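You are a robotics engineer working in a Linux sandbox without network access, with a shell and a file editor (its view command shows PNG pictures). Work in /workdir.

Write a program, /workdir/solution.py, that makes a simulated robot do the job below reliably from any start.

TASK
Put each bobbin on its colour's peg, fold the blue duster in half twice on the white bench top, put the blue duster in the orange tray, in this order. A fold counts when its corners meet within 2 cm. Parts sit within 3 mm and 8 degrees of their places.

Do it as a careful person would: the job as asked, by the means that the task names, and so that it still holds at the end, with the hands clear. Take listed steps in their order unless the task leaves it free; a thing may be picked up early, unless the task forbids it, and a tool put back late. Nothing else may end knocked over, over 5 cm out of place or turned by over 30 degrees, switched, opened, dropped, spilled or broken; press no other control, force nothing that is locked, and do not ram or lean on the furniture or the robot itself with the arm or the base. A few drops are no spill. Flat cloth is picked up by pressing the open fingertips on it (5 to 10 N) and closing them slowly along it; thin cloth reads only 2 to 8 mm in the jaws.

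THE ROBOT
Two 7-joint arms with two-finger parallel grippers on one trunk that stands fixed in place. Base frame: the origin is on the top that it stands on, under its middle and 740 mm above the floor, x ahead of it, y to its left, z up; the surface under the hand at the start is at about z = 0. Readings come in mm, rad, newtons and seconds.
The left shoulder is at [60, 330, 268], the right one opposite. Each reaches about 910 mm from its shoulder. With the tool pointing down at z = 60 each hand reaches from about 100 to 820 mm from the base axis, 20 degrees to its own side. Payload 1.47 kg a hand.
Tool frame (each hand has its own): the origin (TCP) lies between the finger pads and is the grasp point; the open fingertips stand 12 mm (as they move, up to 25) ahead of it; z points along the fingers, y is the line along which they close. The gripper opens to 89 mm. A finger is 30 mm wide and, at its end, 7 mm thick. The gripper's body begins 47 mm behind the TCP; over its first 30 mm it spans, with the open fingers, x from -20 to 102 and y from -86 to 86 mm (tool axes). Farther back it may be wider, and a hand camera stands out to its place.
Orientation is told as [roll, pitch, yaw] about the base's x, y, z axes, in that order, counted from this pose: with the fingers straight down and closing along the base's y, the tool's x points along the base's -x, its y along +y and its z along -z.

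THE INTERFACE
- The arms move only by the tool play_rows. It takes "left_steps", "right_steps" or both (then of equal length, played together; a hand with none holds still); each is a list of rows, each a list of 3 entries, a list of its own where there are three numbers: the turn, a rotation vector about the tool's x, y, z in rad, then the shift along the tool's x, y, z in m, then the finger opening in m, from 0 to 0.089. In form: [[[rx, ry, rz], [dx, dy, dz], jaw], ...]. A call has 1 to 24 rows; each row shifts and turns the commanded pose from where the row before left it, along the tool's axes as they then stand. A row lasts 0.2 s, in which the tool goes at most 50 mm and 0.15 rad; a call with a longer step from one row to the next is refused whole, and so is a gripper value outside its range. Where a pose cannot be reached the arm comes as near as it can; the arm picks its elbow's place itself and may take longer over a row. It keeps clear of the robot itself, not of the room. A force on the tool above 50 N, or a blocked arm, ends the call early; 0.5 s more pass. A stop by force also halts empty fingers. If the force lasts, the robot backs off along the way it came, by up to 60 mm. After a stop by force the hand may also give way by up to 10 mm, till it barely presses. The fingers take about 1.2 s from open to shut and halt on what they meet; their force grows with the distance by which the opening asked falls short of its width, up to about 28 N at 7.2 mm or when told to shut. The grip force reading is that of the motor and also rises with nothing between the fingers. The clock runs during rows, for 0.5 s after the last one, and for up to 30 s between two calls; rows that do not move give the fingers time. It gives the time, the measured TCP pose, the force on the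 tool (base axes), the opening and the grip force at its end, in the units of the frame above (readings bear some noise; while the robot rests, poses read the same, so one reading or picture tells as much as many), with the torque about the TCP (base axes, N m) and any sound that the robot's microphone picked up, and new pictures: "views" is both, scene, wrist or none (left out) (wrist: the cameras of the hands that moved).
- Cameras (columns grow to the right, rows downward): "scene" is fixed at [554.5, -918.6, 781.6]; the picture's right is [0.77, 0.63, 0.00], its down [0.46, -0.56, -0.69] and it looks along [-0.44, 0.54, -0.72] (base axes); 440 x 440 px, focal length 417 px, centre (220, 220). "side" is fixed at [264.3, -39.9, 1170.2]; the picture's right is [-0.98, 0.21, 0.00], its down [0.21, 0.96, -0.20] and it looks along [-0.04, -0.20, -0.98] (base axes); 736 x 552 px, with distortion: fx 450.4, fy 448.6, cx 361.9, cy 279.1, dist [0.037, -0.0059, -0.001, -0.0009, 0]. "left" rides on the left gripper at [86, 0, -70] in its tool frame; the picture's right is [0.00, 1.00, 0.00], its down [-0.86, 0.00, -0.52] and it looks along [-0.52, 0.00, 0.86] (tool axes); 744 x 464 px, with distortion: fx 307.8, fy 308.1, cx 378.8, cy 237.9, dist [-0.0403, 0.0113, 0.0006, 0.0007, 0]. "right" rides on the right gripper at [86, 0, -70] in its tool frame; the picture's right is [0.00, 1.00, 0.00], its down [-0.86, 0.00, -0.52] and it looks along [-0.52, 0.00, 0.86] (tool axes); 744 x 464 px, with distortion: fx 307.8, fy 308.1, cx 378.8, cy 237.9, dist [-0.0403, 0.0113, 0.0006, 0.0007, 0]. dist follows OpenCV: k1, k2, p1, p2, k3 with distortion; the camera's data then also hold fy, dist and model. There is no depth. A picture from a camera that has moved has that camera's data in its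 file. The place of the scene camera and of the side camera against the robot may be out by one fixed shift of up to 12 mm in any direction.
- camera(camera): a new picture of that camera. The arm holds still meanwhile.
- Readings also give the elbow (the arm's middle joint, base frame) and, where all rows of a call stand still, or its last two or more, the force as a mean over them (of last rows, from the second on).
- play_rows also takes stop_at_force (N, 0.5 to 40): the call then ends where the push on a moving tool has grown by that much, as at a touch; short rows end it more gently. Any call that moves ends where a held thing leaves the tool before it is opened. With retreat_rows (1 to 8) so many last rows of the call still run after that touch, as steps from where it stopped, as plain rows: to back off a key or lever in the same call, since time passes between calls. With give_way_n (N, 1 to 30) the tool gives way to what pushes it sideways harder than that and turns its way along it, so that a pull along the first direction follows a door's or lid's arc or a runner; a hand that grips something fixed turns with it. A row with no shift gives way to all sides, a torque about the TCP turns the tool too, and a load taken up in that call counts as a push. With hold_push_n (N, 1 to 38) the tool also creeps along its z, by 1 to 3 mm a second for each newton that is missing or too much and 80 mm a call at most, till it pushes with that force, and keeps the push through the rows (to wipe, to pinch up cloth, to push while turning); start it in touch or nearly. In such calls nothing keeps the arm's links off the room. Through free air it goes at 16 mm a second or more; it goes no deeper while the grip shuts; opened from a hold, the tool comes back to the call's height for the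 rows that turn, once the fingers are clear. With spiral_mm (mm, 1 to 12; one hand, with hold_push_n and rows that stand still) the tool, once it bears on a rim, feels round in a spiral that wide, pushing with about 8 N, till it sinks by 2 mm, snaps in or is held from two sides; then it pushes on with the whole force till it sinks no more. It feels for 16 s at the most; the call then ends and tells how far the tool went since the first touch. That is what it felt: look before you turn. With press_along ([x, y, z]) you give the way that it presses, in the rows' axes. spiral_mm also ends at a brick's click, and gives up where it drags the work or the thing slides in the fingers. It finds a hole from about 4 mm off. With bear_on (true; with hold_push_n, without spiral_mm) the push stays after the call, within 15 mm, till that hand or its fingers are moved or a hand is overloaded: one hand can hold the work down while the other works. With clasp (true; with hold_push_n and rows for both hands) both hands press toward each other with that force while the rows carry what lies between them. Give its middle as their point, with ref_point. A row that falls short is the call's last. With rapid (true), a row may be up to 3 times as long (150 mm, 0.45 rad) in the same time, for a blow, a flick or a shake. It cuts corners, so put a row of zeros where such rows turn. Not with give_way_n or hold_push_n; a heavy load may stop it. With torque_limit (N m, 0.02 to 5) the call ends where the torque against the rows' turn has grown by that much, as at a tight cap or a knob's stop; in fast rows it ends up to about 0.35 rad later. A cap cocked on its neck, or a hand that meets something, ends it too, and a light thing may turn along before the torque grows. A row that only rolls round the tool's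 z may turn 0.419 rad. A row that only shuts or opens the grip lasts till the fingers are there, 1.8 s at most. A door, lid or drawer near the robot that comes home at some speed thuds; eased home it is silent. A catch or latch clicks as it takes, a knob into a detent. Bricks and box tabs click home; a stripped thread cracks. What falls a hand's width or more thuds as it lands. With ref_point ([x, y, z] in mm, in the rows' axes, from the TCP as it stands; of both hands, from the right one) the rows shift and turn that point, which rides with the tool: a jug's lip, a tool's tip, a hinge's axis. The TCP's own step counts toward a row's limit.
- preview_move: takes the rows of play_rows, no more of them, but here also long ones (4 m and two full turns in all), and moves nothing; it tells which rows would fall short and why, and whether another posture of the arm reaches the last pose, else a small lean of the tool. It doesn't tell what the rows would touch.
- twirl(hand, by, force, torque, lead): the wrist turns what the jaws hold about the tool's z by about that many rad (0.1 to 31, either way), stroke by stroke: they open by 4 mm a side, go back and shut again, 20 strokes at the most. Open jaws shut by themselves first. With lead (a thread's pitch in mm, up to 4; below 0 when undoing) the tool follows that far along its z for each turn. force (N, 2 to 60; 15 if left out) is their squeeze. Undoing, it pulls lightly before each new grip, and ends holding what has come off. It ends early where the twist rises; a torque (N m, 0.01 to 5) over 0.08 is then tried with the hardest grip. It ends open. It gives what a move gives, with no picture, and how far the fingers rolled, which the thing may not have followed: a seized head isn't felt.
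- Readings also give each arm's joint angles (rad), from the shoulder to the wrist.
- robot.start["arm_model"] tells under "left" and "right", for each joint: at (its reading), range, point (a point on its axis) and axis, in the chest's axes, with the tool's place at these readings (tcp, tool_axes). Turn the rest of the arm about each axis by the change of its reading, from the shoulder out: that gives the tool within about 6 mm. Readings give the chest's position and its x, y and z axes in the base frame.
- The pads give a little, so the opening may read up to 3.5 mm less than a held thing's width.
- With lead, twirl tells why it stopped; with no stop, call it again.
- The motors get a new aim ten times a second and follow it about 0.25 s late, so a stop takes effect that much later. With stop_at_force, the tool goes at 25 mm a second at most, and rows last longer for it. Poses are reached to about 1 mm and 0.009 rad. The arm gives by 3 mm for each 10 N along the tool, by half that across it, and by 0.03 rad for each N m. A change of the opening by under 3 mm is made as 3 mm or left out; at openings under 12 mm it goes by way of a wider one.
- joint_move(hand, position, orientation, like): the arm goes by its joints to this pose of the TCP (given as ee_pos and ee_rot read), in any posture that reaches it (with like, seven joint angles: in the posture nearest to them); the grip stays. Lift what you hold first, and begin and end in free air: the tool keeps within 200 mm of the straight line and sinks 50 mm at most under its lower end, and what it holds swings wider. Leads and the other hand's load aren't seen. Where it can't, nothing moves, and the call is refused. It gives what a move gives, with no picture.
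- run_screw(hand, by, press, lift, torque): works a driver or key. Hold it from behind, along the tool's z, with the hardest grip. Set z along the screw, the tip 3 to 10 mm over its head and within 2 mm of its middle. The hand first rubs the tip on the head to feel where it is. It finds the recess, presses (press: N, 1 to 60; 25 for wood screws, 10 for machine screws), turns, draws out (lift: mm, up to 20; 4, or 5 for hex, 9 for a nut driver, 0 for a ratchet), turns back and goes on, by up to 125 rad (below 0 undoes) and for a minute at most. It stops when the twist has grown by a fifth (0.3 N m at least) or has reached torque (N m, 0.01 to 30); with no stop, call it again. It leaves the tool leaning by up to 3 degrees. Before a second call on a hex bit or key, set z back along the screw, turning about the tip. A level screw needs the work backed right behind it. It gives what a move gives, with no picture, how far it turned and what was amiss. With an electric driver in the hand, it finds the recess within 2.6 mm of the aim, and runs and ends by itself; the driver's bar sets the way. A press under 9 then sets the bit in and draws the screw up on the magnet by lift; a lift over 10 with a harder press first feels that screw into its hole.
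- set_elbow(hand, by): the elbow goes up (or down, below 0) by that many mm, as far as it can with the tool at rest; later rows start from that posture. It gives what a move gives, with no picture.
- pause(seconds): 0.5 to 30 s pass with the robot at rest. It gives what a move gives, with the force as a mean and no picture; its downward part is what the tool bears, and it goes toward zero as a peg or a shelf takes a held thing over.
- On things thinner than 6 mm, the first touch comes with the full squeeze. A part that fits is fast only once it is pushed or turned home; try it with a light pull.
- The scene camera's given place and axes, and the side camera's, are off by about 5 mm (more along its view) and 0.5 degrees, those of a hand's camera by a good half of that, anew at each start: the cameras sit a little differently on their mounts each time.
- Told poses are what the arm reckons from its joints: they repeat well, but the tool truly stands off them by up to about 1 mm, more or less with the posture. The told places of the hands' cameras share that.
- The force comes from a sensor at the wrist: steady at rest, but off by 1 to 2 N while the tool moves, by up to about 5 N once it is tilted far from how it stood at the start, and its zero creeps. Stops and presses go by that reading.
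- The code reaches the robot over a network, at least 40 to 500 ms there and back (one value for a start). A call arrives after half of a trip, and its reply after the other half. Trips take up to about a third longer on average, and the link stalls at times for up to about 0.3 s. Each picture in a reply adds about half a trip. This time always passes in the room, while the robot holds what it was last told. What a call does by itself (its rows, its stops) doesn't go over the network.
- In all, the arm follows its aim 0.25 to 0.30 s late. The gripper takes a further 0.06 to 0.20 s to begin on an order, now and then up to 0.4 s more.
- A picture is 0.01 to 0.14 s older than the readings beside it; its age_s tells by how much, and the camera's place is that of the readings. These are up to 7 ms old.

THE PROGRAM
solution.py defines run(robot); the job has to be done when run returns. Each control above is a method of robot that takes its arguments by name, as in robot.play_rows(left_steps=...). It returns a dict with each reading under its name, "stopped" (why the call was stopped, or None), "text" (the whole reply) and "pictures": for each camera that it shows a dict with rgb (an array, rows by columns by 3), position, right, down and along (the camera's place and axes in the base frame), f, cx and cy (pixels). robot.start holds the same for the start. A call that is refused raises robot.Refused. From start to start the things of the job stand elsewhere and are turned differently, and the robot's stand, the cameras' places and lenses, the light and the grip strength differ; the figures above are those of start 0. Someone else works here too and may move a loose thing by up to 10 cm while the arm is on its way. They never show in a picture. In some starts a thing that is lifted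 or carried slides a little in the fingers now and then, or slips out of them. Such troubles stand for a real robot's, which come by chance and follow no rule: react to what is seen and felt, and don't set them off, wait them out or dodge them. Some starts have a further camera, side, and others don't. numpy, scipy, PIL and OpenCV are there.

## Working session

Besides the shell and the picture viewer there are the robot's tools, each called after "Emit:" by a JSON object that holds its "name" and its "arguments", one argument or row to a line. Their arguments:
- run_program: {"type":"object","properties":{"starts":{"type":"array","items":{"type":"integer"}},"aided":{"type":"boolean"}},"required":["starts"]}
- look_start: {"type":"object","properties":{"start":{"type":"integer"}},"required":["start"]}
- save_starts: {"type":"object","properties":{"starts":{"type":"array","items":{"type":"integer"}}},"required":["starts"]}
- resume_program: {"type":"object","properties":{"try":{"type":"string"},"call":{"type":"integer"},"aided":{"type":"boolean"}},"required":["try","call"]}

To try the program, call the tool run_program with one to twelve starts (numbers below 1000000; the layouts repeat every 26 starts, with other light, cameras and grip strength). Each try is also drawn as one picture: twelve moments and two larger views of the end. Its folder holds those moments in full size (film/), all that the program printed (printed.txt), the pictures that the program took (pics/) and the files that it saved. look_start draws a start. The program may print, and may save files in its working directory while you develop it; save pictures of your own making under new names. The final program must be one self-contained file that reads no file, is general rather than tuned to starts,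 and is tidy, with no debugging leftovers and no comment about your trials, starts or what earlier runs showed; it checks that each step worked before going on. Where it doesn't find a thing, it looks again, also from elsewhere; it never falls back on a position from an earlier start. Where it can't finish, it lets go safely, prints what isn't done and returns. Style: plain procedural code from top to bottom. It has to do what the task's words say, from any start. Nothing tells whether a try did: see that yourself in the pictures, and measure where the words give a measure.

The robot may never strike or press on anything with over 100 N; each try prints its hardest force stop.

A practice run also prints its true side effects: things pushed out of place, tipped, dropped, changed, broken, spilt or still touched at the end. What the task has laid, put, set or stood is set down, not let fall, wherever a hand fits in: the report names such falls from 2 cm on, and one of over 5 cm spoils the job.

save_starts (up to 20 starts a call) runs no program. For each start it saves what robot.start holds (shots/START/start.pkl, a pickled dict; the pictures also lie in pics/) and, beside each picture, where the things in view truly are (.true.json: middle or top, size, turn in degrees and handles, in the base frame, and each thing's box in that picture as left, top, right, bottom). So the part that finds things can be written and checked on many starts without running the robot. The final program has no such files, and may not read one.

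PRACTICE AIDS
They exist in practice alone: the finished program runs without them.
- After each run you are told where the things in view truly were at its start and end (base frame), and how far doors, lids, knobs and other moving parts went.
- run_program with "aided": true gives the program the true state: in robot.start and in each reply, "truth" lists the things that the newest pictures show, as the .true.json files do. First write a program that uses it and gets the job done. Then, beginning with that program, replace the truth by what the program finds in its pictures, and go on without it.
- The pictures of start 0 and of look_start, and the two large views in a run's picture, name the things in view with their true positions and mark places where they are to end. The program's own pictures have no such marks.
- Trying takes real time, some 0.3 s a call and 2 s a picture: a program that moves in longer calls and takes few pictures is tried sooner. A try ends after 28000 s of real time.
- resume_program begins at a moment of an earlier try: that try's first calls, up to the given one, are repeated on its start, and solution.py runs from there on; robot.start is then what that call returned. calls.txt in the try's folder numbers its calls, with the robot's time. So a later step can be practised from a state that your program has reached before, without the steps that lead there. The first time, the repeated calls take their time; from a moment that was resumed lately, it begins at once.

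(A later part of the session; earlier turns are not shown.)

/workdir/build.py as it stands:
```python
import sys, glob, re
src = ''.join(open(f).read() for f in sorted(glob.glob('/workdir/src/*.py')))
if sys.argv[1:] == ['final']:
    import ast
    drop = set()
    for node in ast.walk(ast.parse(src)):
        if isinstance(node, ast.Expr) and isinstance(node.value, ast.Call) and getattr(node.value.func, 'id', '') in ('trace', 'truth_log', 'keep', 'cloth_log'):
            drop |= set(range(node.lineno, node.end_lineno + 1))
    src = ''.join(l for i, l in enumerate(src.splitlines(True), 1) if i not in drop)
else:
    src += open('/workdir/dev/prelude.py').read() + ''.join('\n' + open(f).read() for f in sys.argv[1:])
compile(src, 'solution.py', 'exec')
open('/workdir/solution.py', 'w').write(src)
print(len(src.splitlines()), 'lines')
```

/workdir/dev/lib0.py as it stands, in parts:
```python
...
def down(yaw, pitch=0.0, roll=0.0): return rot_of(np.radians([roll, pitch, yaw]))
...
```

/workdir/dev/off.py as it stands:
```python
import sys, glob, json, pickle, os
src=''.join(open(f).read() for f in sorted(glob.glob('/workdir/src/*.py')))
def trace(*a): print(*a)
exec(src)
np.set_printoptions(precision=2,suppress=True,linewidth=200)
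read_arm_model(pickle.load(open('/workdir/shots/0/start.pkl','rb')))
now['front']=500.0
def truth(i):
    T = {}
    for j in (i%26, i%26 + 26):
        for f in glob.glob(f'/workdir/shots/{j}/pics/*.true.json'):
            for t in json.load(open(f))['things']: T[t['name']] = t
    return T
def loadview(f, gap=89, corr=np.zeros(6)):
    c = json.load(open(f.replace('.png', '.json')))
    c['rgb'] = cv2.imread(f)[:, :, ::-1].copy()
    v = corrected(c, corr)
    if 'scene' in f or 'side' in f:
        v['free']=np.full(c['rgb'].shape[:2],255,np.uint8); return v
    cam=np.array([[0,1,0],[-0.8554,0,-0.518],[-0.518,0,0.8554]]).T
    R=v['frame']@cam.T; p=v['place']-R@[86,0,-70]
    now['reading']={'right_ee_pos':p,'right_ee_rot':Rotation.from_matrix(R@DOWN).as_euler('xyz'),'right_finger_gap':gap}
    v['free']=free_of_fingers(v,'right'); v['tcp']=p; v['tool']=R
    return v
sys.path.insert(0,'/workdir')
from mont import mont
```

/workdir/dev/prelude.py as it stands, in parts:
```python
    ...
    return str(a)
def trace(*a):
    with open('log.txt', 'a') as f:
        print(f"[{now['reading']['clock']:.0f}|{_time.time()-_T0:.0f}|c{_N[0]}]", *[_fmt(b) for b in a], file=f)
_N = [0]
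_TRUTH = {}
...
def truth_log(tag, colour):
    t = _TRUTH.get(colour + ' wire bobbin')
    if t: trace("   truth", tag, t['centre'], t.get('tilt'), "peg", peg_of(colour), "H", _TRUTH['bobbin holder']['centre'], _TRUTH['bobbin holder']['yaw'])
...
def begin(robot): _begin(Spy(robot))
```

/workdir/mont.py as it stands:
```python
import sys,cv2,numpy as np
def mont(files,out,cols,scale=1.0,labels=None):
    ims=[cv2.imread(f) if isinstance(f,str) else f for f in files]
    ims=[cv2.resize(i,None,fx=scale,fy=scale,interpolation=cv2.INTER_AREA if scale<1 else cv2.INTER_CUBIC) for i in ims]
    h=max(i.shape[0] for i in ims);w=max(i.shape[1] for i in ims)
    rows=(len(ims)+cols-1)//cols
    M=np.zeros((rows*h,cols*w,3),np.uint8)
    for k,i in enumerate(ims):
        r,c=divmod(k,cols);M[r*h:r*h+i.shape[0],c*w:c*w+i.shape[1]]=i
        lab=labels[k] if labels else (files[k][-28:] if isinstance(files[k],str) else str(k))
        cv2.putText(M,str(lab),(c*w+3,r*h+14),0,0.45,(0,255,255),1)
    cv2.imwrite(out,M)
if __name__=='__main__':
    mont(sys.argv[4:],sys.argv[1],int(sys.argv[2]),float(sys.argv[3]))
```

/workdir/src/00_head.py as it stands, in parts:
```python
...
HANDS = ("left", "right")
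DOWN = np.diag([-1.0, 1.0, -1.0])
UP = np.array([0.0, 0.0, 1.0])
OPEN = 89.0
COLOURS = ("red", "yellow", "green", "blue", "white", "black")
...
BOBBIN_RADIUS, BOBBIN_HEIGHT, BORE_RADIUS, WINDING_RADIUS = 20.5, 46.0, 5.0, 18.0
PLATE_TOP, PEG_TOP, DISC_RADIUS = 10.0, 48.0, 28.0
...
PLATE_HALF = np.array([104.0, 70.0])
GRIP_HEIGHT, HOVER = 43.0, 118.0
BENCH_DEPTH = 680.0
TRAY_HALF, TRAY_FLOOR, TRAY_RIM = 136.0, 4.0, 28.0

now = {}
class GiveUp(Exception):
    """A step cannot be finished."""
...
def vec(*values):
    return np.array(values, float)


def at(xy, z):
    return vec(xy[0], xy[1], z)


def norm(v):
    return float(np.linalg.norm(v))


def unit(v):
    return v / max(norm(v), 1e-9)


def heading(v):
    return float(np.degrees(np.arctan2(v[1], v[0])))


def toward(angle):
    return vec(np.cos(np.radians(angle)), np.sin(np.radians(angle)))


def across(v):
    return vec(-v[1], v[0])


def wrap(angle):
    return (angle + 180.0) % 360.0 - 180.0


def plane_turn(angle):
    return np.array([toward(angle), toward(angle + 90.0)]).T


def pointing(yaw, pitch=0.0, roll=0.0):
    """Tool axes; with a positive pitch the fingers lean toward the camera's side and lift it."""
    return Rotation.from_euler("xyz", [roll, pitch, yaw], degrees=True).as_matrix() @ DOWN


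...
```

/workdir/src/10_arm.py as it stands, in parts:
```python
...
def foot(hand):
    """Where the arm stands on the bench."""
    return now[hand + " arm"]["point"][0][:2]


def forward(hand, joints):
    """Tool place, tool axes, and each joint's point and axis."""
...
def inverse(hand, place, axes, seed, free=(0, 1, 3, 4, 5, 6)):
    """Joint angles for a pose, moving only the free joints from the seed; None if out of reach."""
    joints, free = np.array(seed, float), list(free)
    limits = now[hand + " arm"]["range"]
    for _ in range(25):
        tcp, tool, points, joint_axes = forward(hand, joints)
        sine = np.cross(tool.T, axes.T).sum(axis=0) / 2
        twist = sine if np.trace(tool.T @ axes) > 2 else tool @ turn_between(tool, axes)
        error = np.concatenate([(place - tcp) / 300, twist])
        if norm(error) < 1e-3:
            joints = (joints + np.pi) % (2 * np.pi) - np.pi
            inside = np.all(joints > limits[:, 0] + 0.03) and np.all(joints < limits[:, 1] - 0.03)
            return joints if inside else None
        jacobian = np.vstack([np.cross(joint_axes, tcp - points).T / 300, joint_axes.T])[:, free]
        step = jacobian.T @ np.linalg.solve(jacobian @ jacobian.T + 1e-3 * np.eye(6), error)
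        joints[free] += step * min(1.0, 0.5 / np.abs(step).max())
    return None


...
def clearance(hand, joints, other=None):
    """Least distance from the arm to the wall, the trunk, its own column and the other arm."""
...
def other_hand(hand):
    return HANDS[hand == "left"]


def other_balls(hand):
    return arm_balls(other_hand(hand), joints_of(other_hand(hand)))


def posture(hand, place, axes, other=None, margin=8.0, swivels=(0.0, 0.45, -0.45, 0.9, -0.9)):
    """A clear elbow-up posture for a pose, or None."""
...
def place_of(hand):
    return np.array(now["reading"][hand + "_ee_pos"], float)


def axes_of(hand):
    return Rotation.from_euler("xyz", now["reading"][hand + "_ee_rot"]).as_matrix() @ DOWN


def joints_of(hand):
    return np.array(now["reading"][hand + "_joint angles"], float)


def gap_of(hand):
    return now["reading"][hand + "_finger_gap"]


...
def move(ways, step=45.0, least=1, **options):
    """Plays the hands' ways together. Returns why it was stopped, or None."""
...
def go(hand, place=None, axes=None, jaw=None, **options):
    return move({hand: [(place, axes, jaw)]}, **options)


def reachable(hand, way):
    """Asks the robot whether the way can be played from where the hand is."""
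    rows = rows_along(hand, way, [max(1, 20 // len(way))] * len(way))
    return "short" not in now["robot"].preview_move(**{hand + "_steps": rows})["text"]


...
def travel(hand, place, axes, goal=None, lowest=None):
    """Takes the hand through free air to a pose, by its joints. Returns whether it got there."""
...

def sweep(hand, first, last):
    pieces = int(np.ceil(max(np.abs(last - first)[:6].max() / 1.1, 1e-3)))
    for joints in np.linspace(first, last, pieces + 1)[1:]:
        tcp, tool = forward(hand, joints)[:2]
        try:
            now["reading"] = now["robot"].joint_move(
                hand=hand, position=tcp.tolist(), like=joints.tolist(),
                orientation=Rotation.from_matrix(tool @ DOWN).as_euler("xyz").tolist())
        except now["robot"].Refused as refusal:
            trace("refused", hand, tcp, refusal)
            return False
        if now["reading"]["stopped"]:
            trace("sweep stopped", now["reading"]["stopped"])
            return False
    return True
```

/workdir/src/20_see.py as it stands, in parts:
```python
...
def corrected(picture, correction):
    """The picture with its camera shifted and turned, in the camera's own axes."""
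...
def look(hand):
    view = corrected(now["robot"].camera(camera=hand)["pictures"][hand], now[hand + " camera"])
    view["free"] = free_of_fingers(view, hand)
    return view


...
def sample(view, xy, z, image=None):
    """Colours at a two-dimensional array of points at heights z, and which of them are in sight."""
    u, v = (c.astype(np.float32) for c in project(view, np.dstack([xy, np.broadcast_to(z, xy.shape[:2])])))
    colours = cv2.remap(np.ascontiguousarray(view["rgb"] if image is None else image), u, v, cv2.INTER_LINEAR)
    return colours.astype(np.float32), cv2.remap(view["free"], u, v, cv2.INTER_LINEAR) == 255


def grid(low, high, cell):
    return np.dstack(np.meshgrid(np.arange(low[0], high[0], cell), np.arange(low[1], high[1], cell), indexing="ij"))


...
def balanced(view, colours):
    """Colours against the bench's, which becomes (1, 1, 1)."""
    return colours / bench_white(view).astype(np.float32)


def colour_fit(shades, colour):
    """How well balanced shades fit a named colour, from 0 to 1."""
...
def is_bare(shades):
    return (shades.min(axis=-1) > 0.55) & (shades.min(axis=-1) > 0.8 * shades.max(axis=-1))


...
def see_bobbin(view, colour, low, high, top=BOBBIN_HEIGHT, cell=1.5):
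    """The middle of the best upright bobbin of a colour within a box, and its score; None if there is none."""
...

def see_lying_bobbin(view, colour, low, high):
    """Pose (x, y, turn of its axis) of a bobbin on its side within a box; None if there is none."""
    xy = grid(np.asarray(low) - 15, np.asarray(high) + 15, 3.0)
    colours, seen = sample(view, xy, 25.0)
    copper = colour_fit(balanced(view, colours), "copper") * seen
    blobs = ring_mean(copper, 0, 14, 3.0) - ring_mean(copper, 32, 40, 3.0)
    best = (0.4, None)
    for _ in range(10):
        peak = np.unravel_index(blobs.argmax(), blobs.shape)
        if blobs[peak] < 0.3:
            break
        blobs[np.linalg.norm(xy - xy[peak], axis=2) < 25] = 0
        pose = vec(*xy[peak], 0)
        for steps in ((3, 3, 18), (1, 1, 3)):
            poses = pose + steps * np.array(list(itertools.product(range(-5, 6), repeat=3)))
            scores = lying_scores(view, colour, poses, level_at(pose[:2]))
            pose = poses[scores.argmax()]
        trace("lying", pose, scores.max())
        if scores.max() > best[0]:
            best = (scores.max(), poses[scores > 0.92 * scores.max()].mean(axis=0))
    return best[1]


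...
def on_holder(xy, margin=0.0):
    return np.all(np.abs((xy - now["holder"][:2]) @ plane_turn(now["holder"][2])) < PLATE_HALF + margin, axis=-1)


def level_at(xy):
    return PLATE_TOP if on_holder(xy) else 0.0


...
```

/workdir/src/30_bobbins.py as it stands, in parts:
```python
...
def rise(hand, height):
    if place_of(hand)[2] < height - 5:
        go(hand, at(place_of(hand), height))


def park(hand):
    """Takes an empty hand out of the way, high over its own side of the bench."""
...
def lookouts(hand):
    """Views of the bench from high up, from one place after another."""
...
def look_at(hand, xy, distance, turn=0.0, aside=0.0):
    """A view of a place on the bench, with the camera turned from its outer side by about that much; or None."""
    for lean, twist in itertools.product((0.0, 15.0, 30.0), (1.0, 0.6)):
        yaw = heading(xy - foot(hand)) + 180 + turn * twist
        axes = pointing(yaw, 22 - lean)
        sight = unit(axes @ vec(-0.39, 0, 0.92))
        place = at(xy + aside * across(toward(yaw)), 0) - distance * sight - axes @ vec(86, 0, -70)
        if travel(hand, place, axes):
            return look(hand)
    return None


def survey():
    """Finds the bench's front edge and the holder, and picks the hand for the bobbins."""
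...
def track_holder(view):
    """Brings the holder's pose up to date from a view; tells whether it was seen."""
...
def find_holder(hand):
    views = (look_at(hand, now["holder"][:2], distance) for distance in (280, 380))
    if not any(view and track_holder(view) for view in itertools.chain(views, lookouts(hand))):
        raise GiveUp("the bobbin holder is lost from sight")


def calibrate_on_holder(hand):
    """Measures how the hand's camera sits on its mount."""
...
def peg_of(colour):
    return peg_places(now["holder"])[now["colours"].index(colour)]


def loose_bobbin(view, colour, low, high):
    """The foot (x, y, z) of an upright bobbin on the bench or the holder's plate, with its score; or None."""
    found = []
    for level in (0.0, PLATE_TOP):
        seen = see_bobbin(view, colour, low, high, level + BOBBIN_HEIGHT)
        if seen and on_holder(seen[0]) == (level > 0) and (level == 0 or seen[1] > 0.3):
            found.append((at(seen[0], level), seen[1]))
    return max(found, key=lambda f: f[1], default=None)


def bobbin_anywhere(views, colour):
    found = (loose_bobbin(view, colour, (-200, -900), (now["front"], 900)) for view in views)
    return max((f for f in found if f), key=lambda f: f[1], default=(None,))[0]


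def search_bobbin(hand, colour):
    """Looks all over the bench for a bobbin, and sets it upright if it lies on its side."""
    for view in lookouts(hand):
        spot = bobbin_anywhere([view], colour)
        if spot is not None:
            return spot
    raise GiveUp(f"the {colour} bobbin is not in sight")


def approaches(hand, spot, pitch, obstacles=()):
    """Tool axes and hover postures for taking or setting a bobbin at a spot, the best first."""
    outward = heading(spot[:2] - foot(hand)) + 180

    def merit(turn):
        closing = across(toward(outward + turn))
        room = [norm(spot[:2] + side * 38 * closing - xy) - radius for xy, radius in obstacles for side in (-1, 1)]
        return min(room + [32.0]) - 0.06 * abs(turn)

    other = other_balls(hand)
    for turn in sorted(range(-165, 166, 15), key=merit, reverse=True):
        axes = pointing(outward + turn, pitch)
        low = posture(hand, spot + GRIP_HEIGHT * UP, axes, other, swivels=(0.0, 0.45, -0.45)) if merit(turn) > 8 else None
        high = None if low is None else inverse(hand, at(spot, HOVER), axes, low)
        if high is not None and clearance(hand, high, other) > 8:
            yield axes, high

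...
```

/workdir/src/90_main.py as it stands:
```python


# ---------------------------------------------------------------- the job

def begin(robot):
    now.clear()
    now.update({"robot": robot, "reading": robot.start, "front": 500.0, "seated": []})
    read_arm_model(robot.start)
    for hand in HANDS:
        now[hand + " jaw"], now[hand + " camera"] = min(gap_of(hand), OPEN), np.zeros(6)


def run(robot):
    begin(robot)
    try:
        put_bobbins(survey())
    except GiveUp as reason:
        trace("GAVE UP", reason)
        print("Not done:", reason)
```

```bash
cd /workdir && python3 - <<'EOF'
s=open('src/20_see.py').read()
s=s.replace('''def see_lying_bobbin(view, colour, low, high):
    """Pose (x, y, turn of its axis) of a bobbin on its side within a box; None if there is none."""''','''def see_lying_bobbin(view, colour, low, high, standing):
    """Pose (x, y, turn of its axis) of a bobbin on its side within a box; None if there is none."""''')
s=s.replace('''    best = (0.4, None)
''','''    for spot, radius in standing:
        blobs[np.linalg.norm(xy - spot, axis=2) < radius + 6] = 0
    best = (0.4, None)
''').replace('''        trace("lying", pose, scores.max())
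''','')
s+='''

def map_room(views):
    """Notes for each place on the bench how far it is from the nearest thing or edge."""
    xy = grid(MAP_CORNER, (now["front"] + 20, -MAP_CORNER[1]), MAP_CELL)
    bare = np.zeros(xy.shape[:2], bool)
    for view in views:
        colours, seen = sample(view, xy, 0)
        bare |= seen & is_bare(balanced(view, colours))
    bare &= (xy[..., 0] > now["front"] - BENCH_DEPTH + 20) & (xy[..., 0] < now["front"] - 10)
    for centre in (foot("left"), foot("right"), vec(0, 0)):
        bare &= np.linalg.norm(xy - centre, axis=2) > 65
    now["room"] = ndimage.distance_transform_edt(bare) * MAP_CELL


def room_at(xy):
    return ndimage.map_coordinates(now["room"], np.reshape((xy - MAP_CORNER) / MAP_CELL, (-1, 2)).T, order=1).reshape(np.shape(xy)[:-1])
'''
open('src/20_see.py','w').write(s)
s=open('src/00_head.py').read()
s=s.replace("BENCH_DEPTH = 680.0\n","BENCH_DEPTH = 680.0\nMAP_CORNER, MAP_CELL = np.array([-250.0, -950.0]), 5.0\n")
open('src/00_head.py','w').write(s)

s=open('src/10_arm.py').read()
s=s.replace("limits[:, 0] + 0.03) and np.all(joints < limits[:, 1] - 0.03)","limits[:, 0] + 0.02) and np.all(joints < limits[:, 1] - 0.02)")
a=s.index('def sweep(hand')
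s=s[:a]+'''def sweep(hand, first, last):
    """Turns the joints evenly from one posture to another; rows take over where that is refused."""
    span = np.abs(last - first)[:6].max()
    tcp, tool = forward(hand, last)[:2]
    if span < 1.1:
        try:
            now["reading"] = now["robot"].joint_move(
                hand=hand, position=tcp.tolist(), like=last.tolist(),
                orientation=Rotation.from_matrix(tool @ DOWN).as_euler("xyz").tolist())
            trace("sweep", tcp, now["reading"]["stopped"]) if now["reading"]["stopped"] else None
            return not now["reading"]["stopped"]
        except now["robot"].Refused:
            trace("refused", hand, tcp, np.round(last, 2).tolist(), span)
            if span < 0.3:
                way = [(*forward(hand, joints)[:2], None) for joints in np.linspace(first, last, 4)[1:]]
                return reachable(hand, way) and not move({hand: way})
    middle = (first + last) / 2
    return sweep(hand, first, middle) and sweep(hand, middle, last)
'''
s=s.replace('''            trace("sweep", tcp, now["reading"]["stopped"]) if now["reading"]["stopped"] else None
''','''            trace("?sweep", now["reading"]["stopped"], tcp, np.round(joints_of(hand), 2).tolist())
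''')
open('src/10_arm.py','w').write(s)
s=open('dev/prelude.py').read()
s=s.replace("def trace(*a):\n","def trace(*a):\n    if a[0][0] == '?' and not a[1]: return\n")
open('dev/prelude.py','w').write(s)

s=open('src/30_bobbins.py').read()
a=s.index('def loose_bobbin(')
s=s[:a]+'''def loose_bobbin(view, colour, low, high):
    """The foot (x, y, z) of an upright bobbin on the bench or the holder's plate, with its score; or None."""
    found = []
    for level in (0.0, PLATE_TOP):
        seen = see_bobbin(view, colour, low, high, level + BOBBIN_HEIGHT)
        if seen and level_at(seen[0]) == level and seen[1] > (0.38 if on_holder(seen[0], 25) else 0.1):
            found.append((at(seen[0], level), seen[1]))
    return max(found, key=lambda f: f[1], default=None)


def bobbin_anywhere(views, colour):
    found = (loose_bobbin(view, colour, (-200, -900), (now["front"], 900)) for view in views)
    return max((f for f in found if f), key=lambda f: f[1], default=(None,))[0]


def obstacles_for(colour):
    loose = [(spot[:2], BOBBIN_RADIUS) for c, spot in now["spots"].items() if c != colour and spot is not None]
    return loose + [(peg_of(c), BOBBIN_RADIUS if c in now["seated"] else BORE_RADIUS) for c in COLOURS]


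def finger_room(xy, axes, obstacles):
    """Room beside the open fingers, and under the camera if that hangs low, at a grip on a bobbin."""
    parts = [xy + side * 38 * axes[:2, 1] for side in (-1, 1)]
    if (axes @ vec(102, 0, -47))[2] < 12:
        parts.append(xy + (axes @ vec(95, 0, -55))[:2])
    return min([norm(part - spot) - radius for part in parts for spot, radius in obstacles] + [32.0])


def hover_posture(hand, place, axes):
    """A posture at hover height from which the hand can sink to a pose; or None."""
    other = other_balls(hand)
    for swivel in (0.0, 0.45, -0.45, 0.9, -0.9):
        low = posture(hand, place, axes, other, swivels=(swivel,))
        high = None if low is None else inverse(hand, at(place, HOVER), axes, low)
        if high is not None and clearance(hand, high, other) > 8:
            return high
    return None


def approaches(hand, spot, pitch, obstacles=()):
    """Tool poses and hover postures for taking or setting an upright bobbin, the best first."""
    outward = heading(spot[:2] - foot(hand)) + 180
    merits = {turn: finger_room(spot[:2], pointing(outward + turn, pitch), obstacles) for turn in range(-150, 151, 15)}
    for turn in sorted(merits, key=lambda t: 0.06 * abs(t) - merits[t]):
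        place, axes = spot + GRIP_HEIGHT * UP, pointing(outward + turn, pitch)
        joints = hover_posture(hand, place, axes) if merits[turn] > 12 else None
        if joints is not None:
            yield place, axes, joints


def hover_over(hand, choices):
    """Goes over the first of the poses to which the hand can then sink."""
    for place, axes, joints in itertools.islice(choices, 4):
        if travel(hand, at(place, HOVER), axes, joints, HOVER - 10) and reachable(hand, [(place, axes, None)]):
            return True
        if now["reading"]["stopped"] and gap_of(hand) < 30:
            break
    return False


def holds_bobbin(hand):
    return 33 < gap_of(hand) < 44 and now[hand + " jaw"] == 0


def grip_and_lift(hand, place, axes):
    """Sinks round a bobbin, grips it and comes up again. Tells whether it is held."""
    if not go(hand, place, axes, 60.0, stop_at_force=10):
        go(hand, jaw=0.0)
        if not holds_bobbin(hand):
            go(hand, jaw=60.0)
    go(hand, at(place, HOVER), axes)
    trace("lifted", gap_of(hand))
    return holds_bobbin(hand)


def take_bobbin(hand, colour):
    """From the hover, looks at an upright bobbin twice on the way down and takes it. Tells whether it is held."""
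    axes = axes_of(hand)
    for tolerance in (14.0, 4.0):
        spot = now["spots"][colour]
        seen = loose_bobbin(look(hand), colour, spot[:2] - 15, spot[:2] + 15)
        trace("take", colour, spot, seen)
        if seen is None or norm(seen[0] - spot) > tolerance:
            rise(hand, HOVER + 60)
            seen = loose_bobbin(look(hand), colour, spot[:2] - 150, spot[:2] + 150)
            now["spots"][colour] = seen and seen[0]
            return False
        now["spots"][colour] = seen[0]
        if tolerance > 5:
            go(hand, seen[0] + (BOBBIN_HEIGHT + 34) * UP, axes, 60.0)
    return grip_and_lift(hand, now["spots"][colour] + GRIP_HEIGHT * UP, axes)


def release_bobbin(hand, opening=53.0):
    go(hand, jaw=opening)
    rise(hand, HOVER)


def seat_bobbin(hand, colour, pitch):
    """Carries the held bobbin to its peg and lowers it to the plate. Tells whether it got down."""
    for _ in range(4):
        if not holds_bobbin(hand) or not hover_over(hand, approaches(hand, at(peg_of(colour), PLATE_TOP), pitch)):
            return False
        planned, axes = peg_of(colour), axes_of(hand)
        if not track_holder(look(hand)):
            find_holder(hand)
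        elif norm(peg_of(colour) - planned) < 12 and holds_bobbin(hand):
            aimed = peg_of(colour)
            go(hand, at(aimed, PEG_TOP + GRIP_HEIGHT + 13), axes)
            if track_holder(look(hand)) and norm(peg_of(colour) - aimed) < 3 and holds_bobbin(hand):
                seat = at(peg_of(colour), PLATE_TOP + GRIP_HEIGHT)
                truth_log("over peg", colour)
                move({hand: [(seat + (PEG_TOP - PLATE_TOP + 9) * UP, axes, None), (seat - 2 * UP, axes, None)]},
                     step=5.0, stop_at_force=8)
                trace("lowered", place_of(hand) - seat, now["reading"][hand + "_contact_force"])
                if place_of(hand)[2] > seat[2] + 15 and holds_bobbin(hand):
                    go(hand, least=3, hold_push_n=8, spiral_mm=5, press_along=(axes.T @ -UP).tolist())
                    trace("spiral", place_of(hand) - seat)
                if place_of(hand)[2] < seat[2] + 15 and holds_bobbin(hand):
                    return True
            rise(hand, HOVER)
    return False


def free_spots(hand, colour):
    """Bare places within easy reach of a hand, the roomiest first."""
    xy = grid((100, -800), (now["front"], 800), 25.0).reshape(-1, 2)
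    room = np.min([room_at(xy)] + [np.linalg.norm(xy - spot, axis=1) - radius for spot, radius in obstacles_for(colour)], axis=0)
    merit = np.minimum(room, 110) - 0.15 * np.abs(np.linalg.norm(xy - foot(hand), axis=1) - 330)
    return [xy[i] for i in np.argsort(-merit)[:150] if room[i] > 45 and not on_holder(xy[i], 40)]


def set_down(hand, colour, choices):
    """Stands the held bobbin on the bench, by the first of the poses that can be reached."""
    if holds_bobbin(hand) and hover_over(hand, choices) and holds_bobbin(hand):
        go(hand, at(place_of(hand), GRIP_HEIGHT + 18))
        go(hand, at(place_of(hand), 22), step=4.0, stop_at_force=4)
        now["spots"][colour] = at(place_of(hand), 0)
        release_bobbin(hand, 70.0)
    elif holds_bobbin(hand):
        raise GiveUp(f"there is no place to set the {colour} bobbin down")
    else:
        go(hand, jaw=60.0)
        now["spots"][colour] = None


def helping_hands(hand):
    """The hand and then the other one, with the idle one out of the way."""
    yield hand
    park(hand)
    yield other_hand(hand)


def shift_bobbin(hand, colour):
    """Moves an awkwardly placed bobbin, with either hand, to where the given hand reaches it easily."""
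    for helper in helping_hands(hand):
        for pitch in (0, -10, 15, -22, 30):
            if hover_over(helper, approaches(helper, now["spots"][colour], pitch, obstacles_for(colour))):
                if take_bobbin(helper, colour):
                    set_down(helper, colour, (choice for xy in free_spots(hand, colour)[::3]
                                              for choice in approaches(helper, at(xy, 0), pitch, obstacles_for(colour))))
                if helper != hand:
                    park(helper)
                return


def upright_poses(helper, hand, colour, pitch):
    """Poses with room for a hand that leans far over while it stands a bobbin up."""
    obstacles = obstacles_for(colour)
    for xy in free_spots(hand, colour)[::2]:
        for turn in (0, -30, 30, -60, 60, -90, 90):
            axes = pointing(heading(xy - foot(helper)) + 180 + turn, pitch)
            behind = [xy - distance * unit(axes[:2, 2]) for distance in (55, 100, 150)]
            if all(norm(p - spot) > radius + 88 for p in behind for spot, radius in obstacles) and room_at(behind[0]) > 60:
                joints = hover_posture(helper, at(xy, 26), axes)
                if joints is not None:
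                    yield at(xy, 26), axes, joints
                    break


def stand_up(hand, colour, pose):
    """Takes a bobbin that lies on its side by its winding, tips it upright and sets it down."""
    obstacles = obstacles_for(colour)
    for helper in helping_hands(hand):
        for pitch, flip in itertools.product((-8, 5, -16), (0, 180)):
            place, axes = at(pose, level_at(pose[:2]) + 31), pointing(pose[2] + flip, pitch)
            joints = hover_posture(helper, place, axes) if finger_room(pose[:2], axes, obstacles) > 9 else None
            if joints is None or not hover_over(helper, iter([(place, axes, joints)])):
                continue
            go(helper, jaw=60.0)
            seen = see_lying_bobbin(look(helper), colour, pose[:2] - 20, pose[:2] + 20, obstacles)
            trace("stand up", colour, pose, seen)
            if seen is not None and abs(wrap(2 * (seen[2] - pose[2]))) < 60:
                axes = pointing(pose[2] + flip + wrap(2 * (seen[2] - pose[2])) / 2, pitch)
                place = at(seen, place[2]) - 10 * axes[:, 2] * (1, 1, 0)
                go(helper, at(place, 75), axes)
                if grip_and_lift(helper, place, axes):
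                    set_down(helper, colour, upright_poses(helper, hand, colour, min(pitch + 72, 66)))
            if helper != hand:
                park(helper)
            return


def search_bobbin(hand, colour):
    """Looks all over the bench for a bobbin, and sets it upright if it lies on its side."""
    go(hand, jaw=OPEN)
    for view in lookouts(hand):
        now["spots"][colour] = bobbin_anywhere([view], colour)
        if now["spots"][colour] is not None:
            return
        pose = see_lying_bobbin(view, colour, (-200, -900), (now["front"], 900), obstacles_for(colour))
        if pose is not None:
            stand_up(hand, colour, pose)
            return


def is_seated(view, colour):
    top = PLATE_TOP + BOBBIN_HEIGHT
    seen = see_bobbin(view, colour, peg_of(colour) - 10, peg_of(colour) + 10, top)
    trace("seated", colour, seen, peg_of(colour))
    return seen is not None and norm(seen[0] - peg_of(colour)) < 5


def put_bobbin(hand, colour):
    """One attempt at getting a bobbin onto its peg, or into a better place for that."""
    spot, obstacles = now["spots"][colour], obstacles_for(colour)
    if spot is None or (spot[2] > 0 and norm(spot[:2] - peg_of(colour)) < 10):
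        view = look_at(hand, peg_of(colour), 220) if spot is not None else None
        if view and track_holder(view) and is_seated(view, colour):
            now["seated"].append(colour)
        else:
            search_bobbin(hand, colour)
        return
    pitches = sorted((0, -8, -15, -22, -26, 15), key=lambda p: now["failed"].count((colour, p)))
    pitches = (p for p in pitches if any(approaches(hand, at(peg_of(colour), PLATE_TOP), p)))
    pitch = next((p for p in pitches if any(approaches(hand, spot, p, obstacles))), None)
    trace("bobbin", colour, spot, "pitch", pitch)
    if pitch is None or now["failed"].count((colour, pitch)) > 1:
        shift_bobbin(hand, colour)
        now["failed"] = [entry for entry in now["failed"] if entry[0] != colour]
    elif not hover_over(hand, approaches(hand, spot, pitch, obstacles)):
        now["failed"].append((colour, pitch))
    elif take_bobbin(hand, colour):
        spot = now["spots"][colour]
        if seat_bobbin(hand, colour, pitch):
            release_bobbin(hand)
            now["spots"][colour] = at(peg_of(colour), PLATE_TOP)
            if is_seated(look(hand), colour):
                now["seated"].append(colour)
        else:
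            now["failed"] += [(colour, pitch)] * holds_bobbin(hand)
            set_down(hand, colour, approaches(hand, spot, pitch, obstacles))


def put_bobbins(hand):
    calibrate_on_holder(hand)
    views = [{**view, **corrected(view["told"], now[hand + " camera"])} for view in now.pop("survey")]
    map_room(views)
    now["spots"] = {colour: bobbin_anywhere(views, colour) for colour in COLOURS}
    trace("spots", now["spots"])
    for colour in sorted(COLOURS, key=lambda c: norm(peg_of(c) - foot(hand))) * 3:
        for _ in range(5):
            if colour not in now["seated"]:
                put_bobbin(hand, colour)
    missing = [colour for colour in COLOURS if colour not in now["seated"]]
    if missing:
        raise GiveUp("these bobbins are not on their pegs: " + ", ".join(missing))
'''
s=s.replace('''        place = at(xy + aside * across(toward(yaw)), 0) - distance * sight - axes @ vec(86, 0, -70)
''','''        place = at(xy + aside * across(toward(yaw)), 0) - distance * sight - axes @ vec(86, 0, -70)
        place[2] = max(place[2], HOVER)
''')
open('src/30_bobbins.py','w').write(s)
s=open('src/90_main.py').read()
s=s.replace('"seated": []})','"seated": [], "failed": []})')
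open('src/90_main.py','w').write(s)
EOF
python3 build.py && python3 -m pyflakes solution.py 2>&1 | head
```

```text
1039 lines
python3.13: No module named pyflakes
```

```bash
cd /workdir && ls runs/004_start1/pics runs/004_start3/pics runs/004_start8/pics | grep png | tr '\n' ' '; cat dev/e2.py; python3 - <<'EOF'
exec(open('/workdir/dev/off.py').read())
for i in range(26):
    T=truth(i); H=T['bobbin holder']; R=plane_turn(H['yaw']); c=vec(*H['centre'][:2])
    P=np.array([c+R@(PLATE_HALF*(a,b)) for a in(-1,1) for b in(-1,1)])
    print(i,'bench',T['white bench top']['top'][:2],'holder',c,H['yaw'],'xmax',P[P[:,0].argmax()].round(),'ymax',P[P[:,1].argmax()].round(),[k for k in T if 'bobbin' not in k and k not in('blue duster','white bench top','orange tray','cloth tray')])
EOF
```

```text
000_left.png 000_right.png 000_scene.png 000_side.png 002_right.png 006_right.png 008_right.png 009_right.png 012_side.png 000_left.png 000_right.png 000_scene.png 000_side.png 002_right.png 006_right.png 008_right.png 009_right.png 012_side.png 000_left.png 000_right.png 000_scene.png 000_side.png 002_right.png 006_right.png 008_right.png 009_right.png 012_side.png def run(robot):
    begin(robot)
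    d = duster()
    c = A(*d['own_corners'][3]); m = A(*d['centre'])
    u = (c - m)[:2]; u /= np.linalg.norm(u)
    yaw = np.degrees(np.arctan2(-u[1], -u[0]))
    p = c[:2] - 12 * u
    move({'left': [((400, 250, 350), down(60), None)], 'right': [((300, -560, 300), down(90), None)]})
    move({'right': [((p[0], p[1], 150), down(yaw), 30), ((p[0], p[1], 45), None, 30)]}, views='wrist')
    go('right', (p[0], p[1], 15), None, 30, step=5, stop_at_force=3); report('touch')
    z = pos('right')[2]
    go('right', (p[0], p[1], z - 2), None, 30); report('press')
    move({'right': [(None, None, 0)] + [(None, None, 0)]}, least=3, views='wrist'); report('pinch')
    go('right', (340, -230, 300), None, 0, views='wrist')
    go('right', (360, -200, 620), None, 0, views='wrist')
    S['r'] = robot.pause(seconds=2); cam('side'); report('lift2')
    d = duster(); print('DIST', [round(np.linalg.norm(A(*k) - A(*d['own_corners'][3]))) for k in d['own_corners']])
0 bench [110.0, -260.0] holder [  61. -539.] 91.0 xmax [ 133. -642.] ymax [ 129. -434.] []
1 bench [110.0, -260.0] holder [  31. -593.] 45.0 xmax [ 154. -569.] ymax [  55. -470.] []
2 bench [110.0, -260.0] holder [  42. -574.] 119.0 xmax [ 154. -631.] ymax [  53. -449.] []
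3 bench [110.0, -260.0] holder [  25. -517.] 52.0 xmax [ 144. -478.] ymax [  34. -392.] []
4 bench [160.0, -110.0] holder [ 160. -516.] -129.0 xmax [ 280. -479.] ymax [ 171. -391.] []
5 bench [160.0, -210.0] holder [ 126. -522.] -145.0 xmax [ 251. -520.] ymax [ 171. -405.] []
6 bench [160.0, -210.0] holder [  65. -575.] -81.0 xmax [ 150. -667.] ymax [ 118. -461.] []Traceback (most recent call last):
  File "<stdin>", line 5, in <module>
KeyError: 'white bench top'
```

```bash
cd /workdir && python3 - <<'EOF'
exec(open('/workdir/dev/off.py').read())
for i in range(7,26):
    T=truth(i); H=T['bobbin holder']; R=plane_turn(H['yaw']); c=vec(*H['centre'][:2])
    P=np.array([c+R@(PLATE_HALF*(a,b)) for a in(-1,1) for b in(-1,1)])
    print(i,'tray',(T.get('orange tray',{}).get('centre') or T.get('cloth tray',{}).get('top') or [0,0])[:2],'holder',c,'xmax',P[P[:,0].argmax()].round(),'ymax',P[P[:,1].argmax()].round())
EOF
python3 mont.py v/a.png 3 0.75 runs/004_start{1,3,8}/pics/002_right.png runs/004_start{1,3,8}/pics/009_right.png runs/004_start{1,3,8}/film/11*.png
```

```text
7 tray [260.0, 125.0] holder [  89. -621.] xmax [ 214. -608.] ymax [ 124. -501.]
8 tray [260.0, 125.0] holder [  70. -502.] xmax [ 194. -487.] ymax [   9. -392.]
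9 tray [260.0, 125.0] holder [  64. -642.] xmax [ 148. -549.] ymax [   9. -529.]
10 tray [310.0, 275.0] holder [  99. -523.] xmax [ 224. -530.] ymax [  58. -405.]
11 tray [310.0, 275.0] holder [ 225. -561.] xmax [ 338. -506.] ymax [ 216. -436.]
12 tray [260.0, 125.0] holder [  18. -554.] xmax [ 111. -470.] ymax [ -25. -436.]
13 tray [310.0, 175.0] holder [  93. -564.] xmax [ 194. -490.] ymax [  63. -442.]
14 tray [310.0, 175.0] holder [ 185. -574.] xmax [ 259. -473.] ymax [ 119. -468.]
15 tray [310.0, 375.0] holder [  37. -172.] xmax [ 145. -108.] ymax [-63. -97.]
16 tray [260.0, 125.0] holder [  50. -543.] xmax [ 146. -462.] ymax [  11. -424.]
17 tray [310.0, 175.0] holder [ 167. -542.] xmax [ 262. -460.] ymax [ 126. -423.]
18 tray [310.0, 175.0] holder [ 113. -576.] xmax [ 192. -674.] ymax [ 174. -466.]
19 tray [260.0, 125.0] holder [  26. -576.] xmax [ 123. -655.] ymax [  63. -456.]
20 tray [260.0, 125.0] holder [  53. -534.] xmax [ 174. -566.] ymax [ 129. -434.]
21 tray [260.0, 125.0] holder [  20. -535.] xmax [ 144. -550.] ymax [  81. -425.]
22 tray [310.0, 175.0] holder [  85. -573.] xmax [ 201. -526.] ymax [  85. -448.]
23 tray [310.0, 175.0] holder [  67. -500.] xmax [ 190. -526.] ymax [ 137. -396.]
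24 tray [310.0, 475.0] holder [ 188. -115.] xmax [299. -56.] ymax [ 92. -35.]
25 tray [310.0, 175.0] holder [ 150. -571.] xmax [ 275. -558.] ymax [  91. -460.]
```

View /workdir/v/a.png

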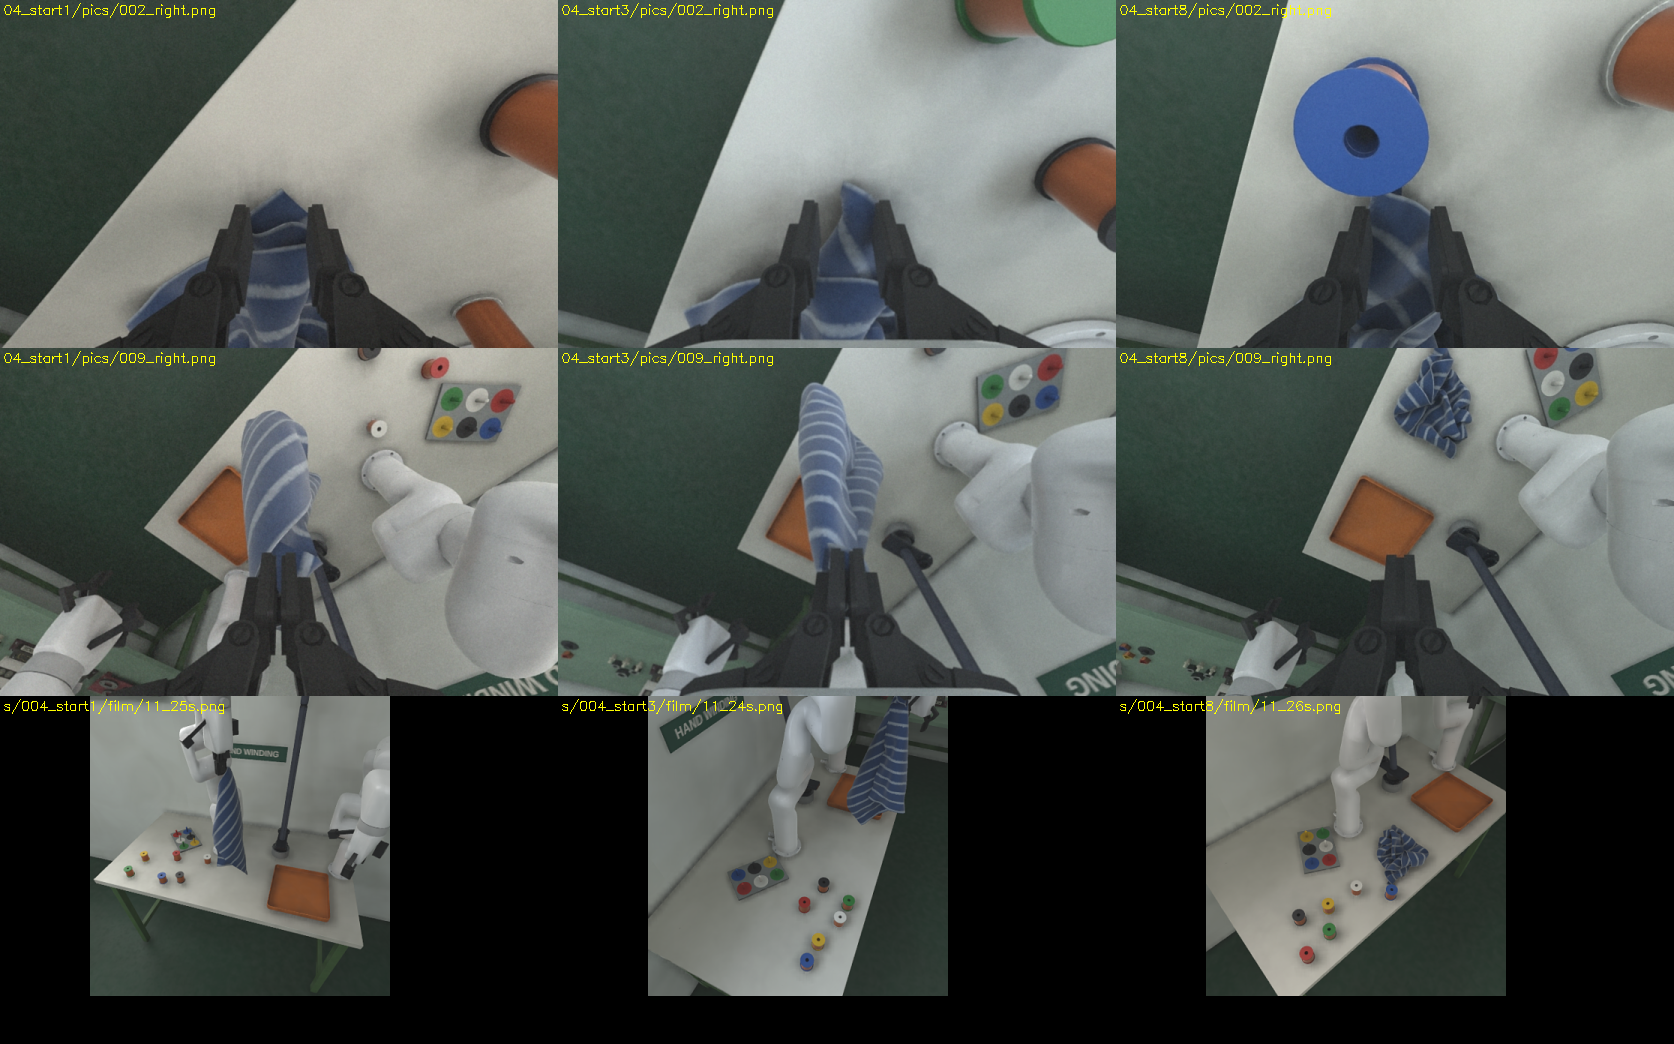

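```bash
cd /workdir && cat > src/40_cloth_see.py <<'EOF'


# ---------------------------------------------------------------- the duster in pictures

def cloth_outline(views, level=2.0, cell=2.0):
    """Outline points of the duster as the views show it on a level, counter-clockwise; None if it is not seen."""
    xy = grid((-100, -800), (now["front"] + 120, 700), cell)
    blue, bare = np.zeros(xy.shape[:2], bool), np.zeros(xy.shape[:2], bool)
    for view in views:
        colours, seen = sample(view, xy, level)
        red, green, shade = np.moveaxis(np.log(np.maximum(balanced(view, colours), 0.02)), -1, 0)
        here = seen & (shade - red > 0.2) & (shade - green > 0.1)
        here = cv2.morphologyEx(here.astype(np.uint8), cv2.MORPH_CLOSE, cv2.getStructuringElement(cv2.MORPH_ELLIPSE, (5, 5))) > 0
        blue, bare = blue | here, bare | (seen & ~here)
    blue &= ~bare & (np.linalg.norm(xy, axis=2) > 60) & ~on_holder(xy)
    contours = cv2.findContours(blue.astype(np.uint8), cv2.RETR_EXTERNAL, cv2.CHAIN_APPROX_NONE)[0]
    contour = max(contours, key=cv2.contourArea, default=None)
    if contour is None or cv2.contourArea(contour) * cell ** 2 < 4000:
        return None
    outline = xy[contour[:, 0, 1], contour[:, 0, 0]]
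    return outline if cv2.contourArea(outline.astype(np.float32), True) > 0 else outline[::-1]


def middle_of(outline):
    moments = cv2.moments(outline.astype(np.float32))
    return vec(moments["m10"], moments["m01"]) / moments["m00"]
EOF
cat >> dev/prelude.py <<'EOF'
def cloth_truth():
    now["robot"].camera(camera="side")
    return _TRUTH.get('blue duster')
def cloth_log(tag, fresh=True):
    if 'truth' not in now["robot"].start: return
    d = cloth_truth() if fresh else _TRUTH.get('blue duster')
    trace("   cloth", tag, np.array(d['own_corners']).round().astype(int).tolist(), d['lies_open'], 'top', d['top_z'],
          *[f"{h[0]}={place_of(h).round().astype(int).tolist()}/{gap_of(h)}" for h in HANDS])
def keep(tag):
    with open(f'state_{tag}.pkl', 'wb') as f:
        _pickle.dump({k: v for k, v in now.items() if k not in ('robot', 'reading', 'survey')}, f)
    trace("KEPT", tag)
EOF
cat > dev/e5.py <<'EOF'
def find_tray(view):
    xy = grid((0, -800), (now["front"], 800), 3.0)
    colours, seen = sample(view, xy, TRAY_RIM)
    m = (colour_fit(balanced(view, colours), "copper") * seen > 0.4).astype(np.uint8)
    c = max(cv2.findContours(m, cv2.RETR_EXTERNAL, cv2.CHAIN_APPROX_NONE)[0], key=cv2.contourArea)
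    return cv2.minAreaRect(xy[c[:, 0, 1], c[:, 0, 0]].astype(np.float32))

def overview(hand, xy, z=400):
    for zz, yaw in ((z, 180), (z, heading(xy - foot(hand)) + 180), (z - 80, heading(xy - foot(hand)) + 180)):
        axes = pointing(yaw, 15)
        if travel(hand, at(xy - 45 * toward(yaw - 180), zz), axes):
            return look(hand)
    raise GiveUp("no overview")

def nearest_yaw(hand, xy, closing):
    out = heading(xy - foot(hand)) + 180
    return min((heading(closing) + 90, heading(closing) - 90), key=lambda y: abs(wrap(y - out)))

def pinch(hand, xy, closing, jaw=60.0, push=7, top=90, rows=10):
    axes = pointing(nearest_yaw(hand, xy, closing))
    go(hand, jaw=jaw)
    if not travel(hand, at(xy, 130), axes): raise GiveUp("no way to pinch")
    go(hand, at(xy, top), axes)
    look(hand)
    go(hand, at(xy, 10), axes, step=5, stop_at_force=3)
    z = place_of(hand)[2]
    go(hand, least=3, hold_push_n=push)
    go(hand, jaw=0.0, least=rows, hold_push_n=push)
    z2, g = place_of(hand)[2], gap_of(hand)
    go(hand, at(xy, 70), axes)
    look(hand)
    trace("pinch", hand, xy, "touch", z, z2, "gap", g, gap_of(hand))
    return gap_of(hand) > 1.0

def carry_axes(hand, place):
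    pitch = np.interp(place[2], (150, 600), (0, 60))
    return pointing(heading(place[:2] - foot(hand)) + 180, pitch)

def drag_lay(hand, first, direction, length, laid):
    top = length + 70
    mid = at((place_of(hand)[:2] + first) / 2, 330)
    way = [(p, carry_axes(hand, p), None) for p in (mid, at(first, top))]
    trace("lift", move({hand: way}, step=35))
    now["reading"] = now["robot"].pause(seconds=1.5)
    cloth_log("hanging")
    points = [at(first, length + 15)] + [at(first + direction * s, length + 15 - max(s - 30, 0) * 0.97 - 0) for s in np.linspace(60, laid, 4)]
    points = [at(p, max(p[2], 45)) for p in points]
    trace("lay", move({hand: [(p, carry_axes(hand, p), None) for p in points]}, step=30))
    cloth_log("laid")

def tip_of(outline, direction):
    tip = outline[(outline @ direction).argmax()]
    near = outline[np.linalg.norm(outline - tip, axis=1) < 60]
    return tip, unit(near.mean(axis=0) - tip)

def cloth_stage():
    view = overview("right", vec(330, -150))
    outline = cloth_outline([view])
    tray = find_tray(view); trace("tray", tray)
    tray_y = _TRUTH['cloth tray']['top'][1] if 'cloth tray' in _TRUTH else _TRUTH['orange tray']['centre'][1]
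    x = now["front"] - 130
    y_tip = min(tray_y - 136 - 40, 80)
    park("right")
    cloth_log("heap")
    keep("heap")
    for k in range(3):
        view = overview("left", middle_of(outline))
        outline = cloth_outline([view])
        tip, inward = tip_of(outline, toward(60 + 50 * k))
        if pinch("left", tip + 25 * inward, inward, 60): break
    drag_lay("left", vec(x, y_tip - 250), vec(0, 1), 500, 330)
    for k in range(3):
        go("right", jaw=OPEN)
        view = overview("right", vec(x, y_tip - 250), 300)
        outline = cloth_outline([view])
        tip, inward = tip_of(outline, vec(0, -1))
        trace("tip", tip, inward)
        if pinch("right", tip + 22 * inward, inward, 60, top=60): break
    cloth_log("pinched")
    go("left", at(place_of("left")[:2] + (0, -120), 120))
    go("left", jaw=OPEN); rise("left", 250); park("left")
    drag_lay("right", vec(x, y_tip), vec(0, -1), 511, 540)
    view = overview("left", vec(x, y_tip - 200), 330)
    keep("laid")

def run(robot):
    begin(robot)
    try:
        hand = survey()
        put_bobbins(hand)
        go(hand, jaw=OPEN)
        keep("bobbins")
        cloth_stage()
    except GiveUp as reason:
        trace("GAVE UP", reason)
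        print("Not done:", reason)
EOF
python3 build.py dev/e5.py
```

```text
1174 lines
```

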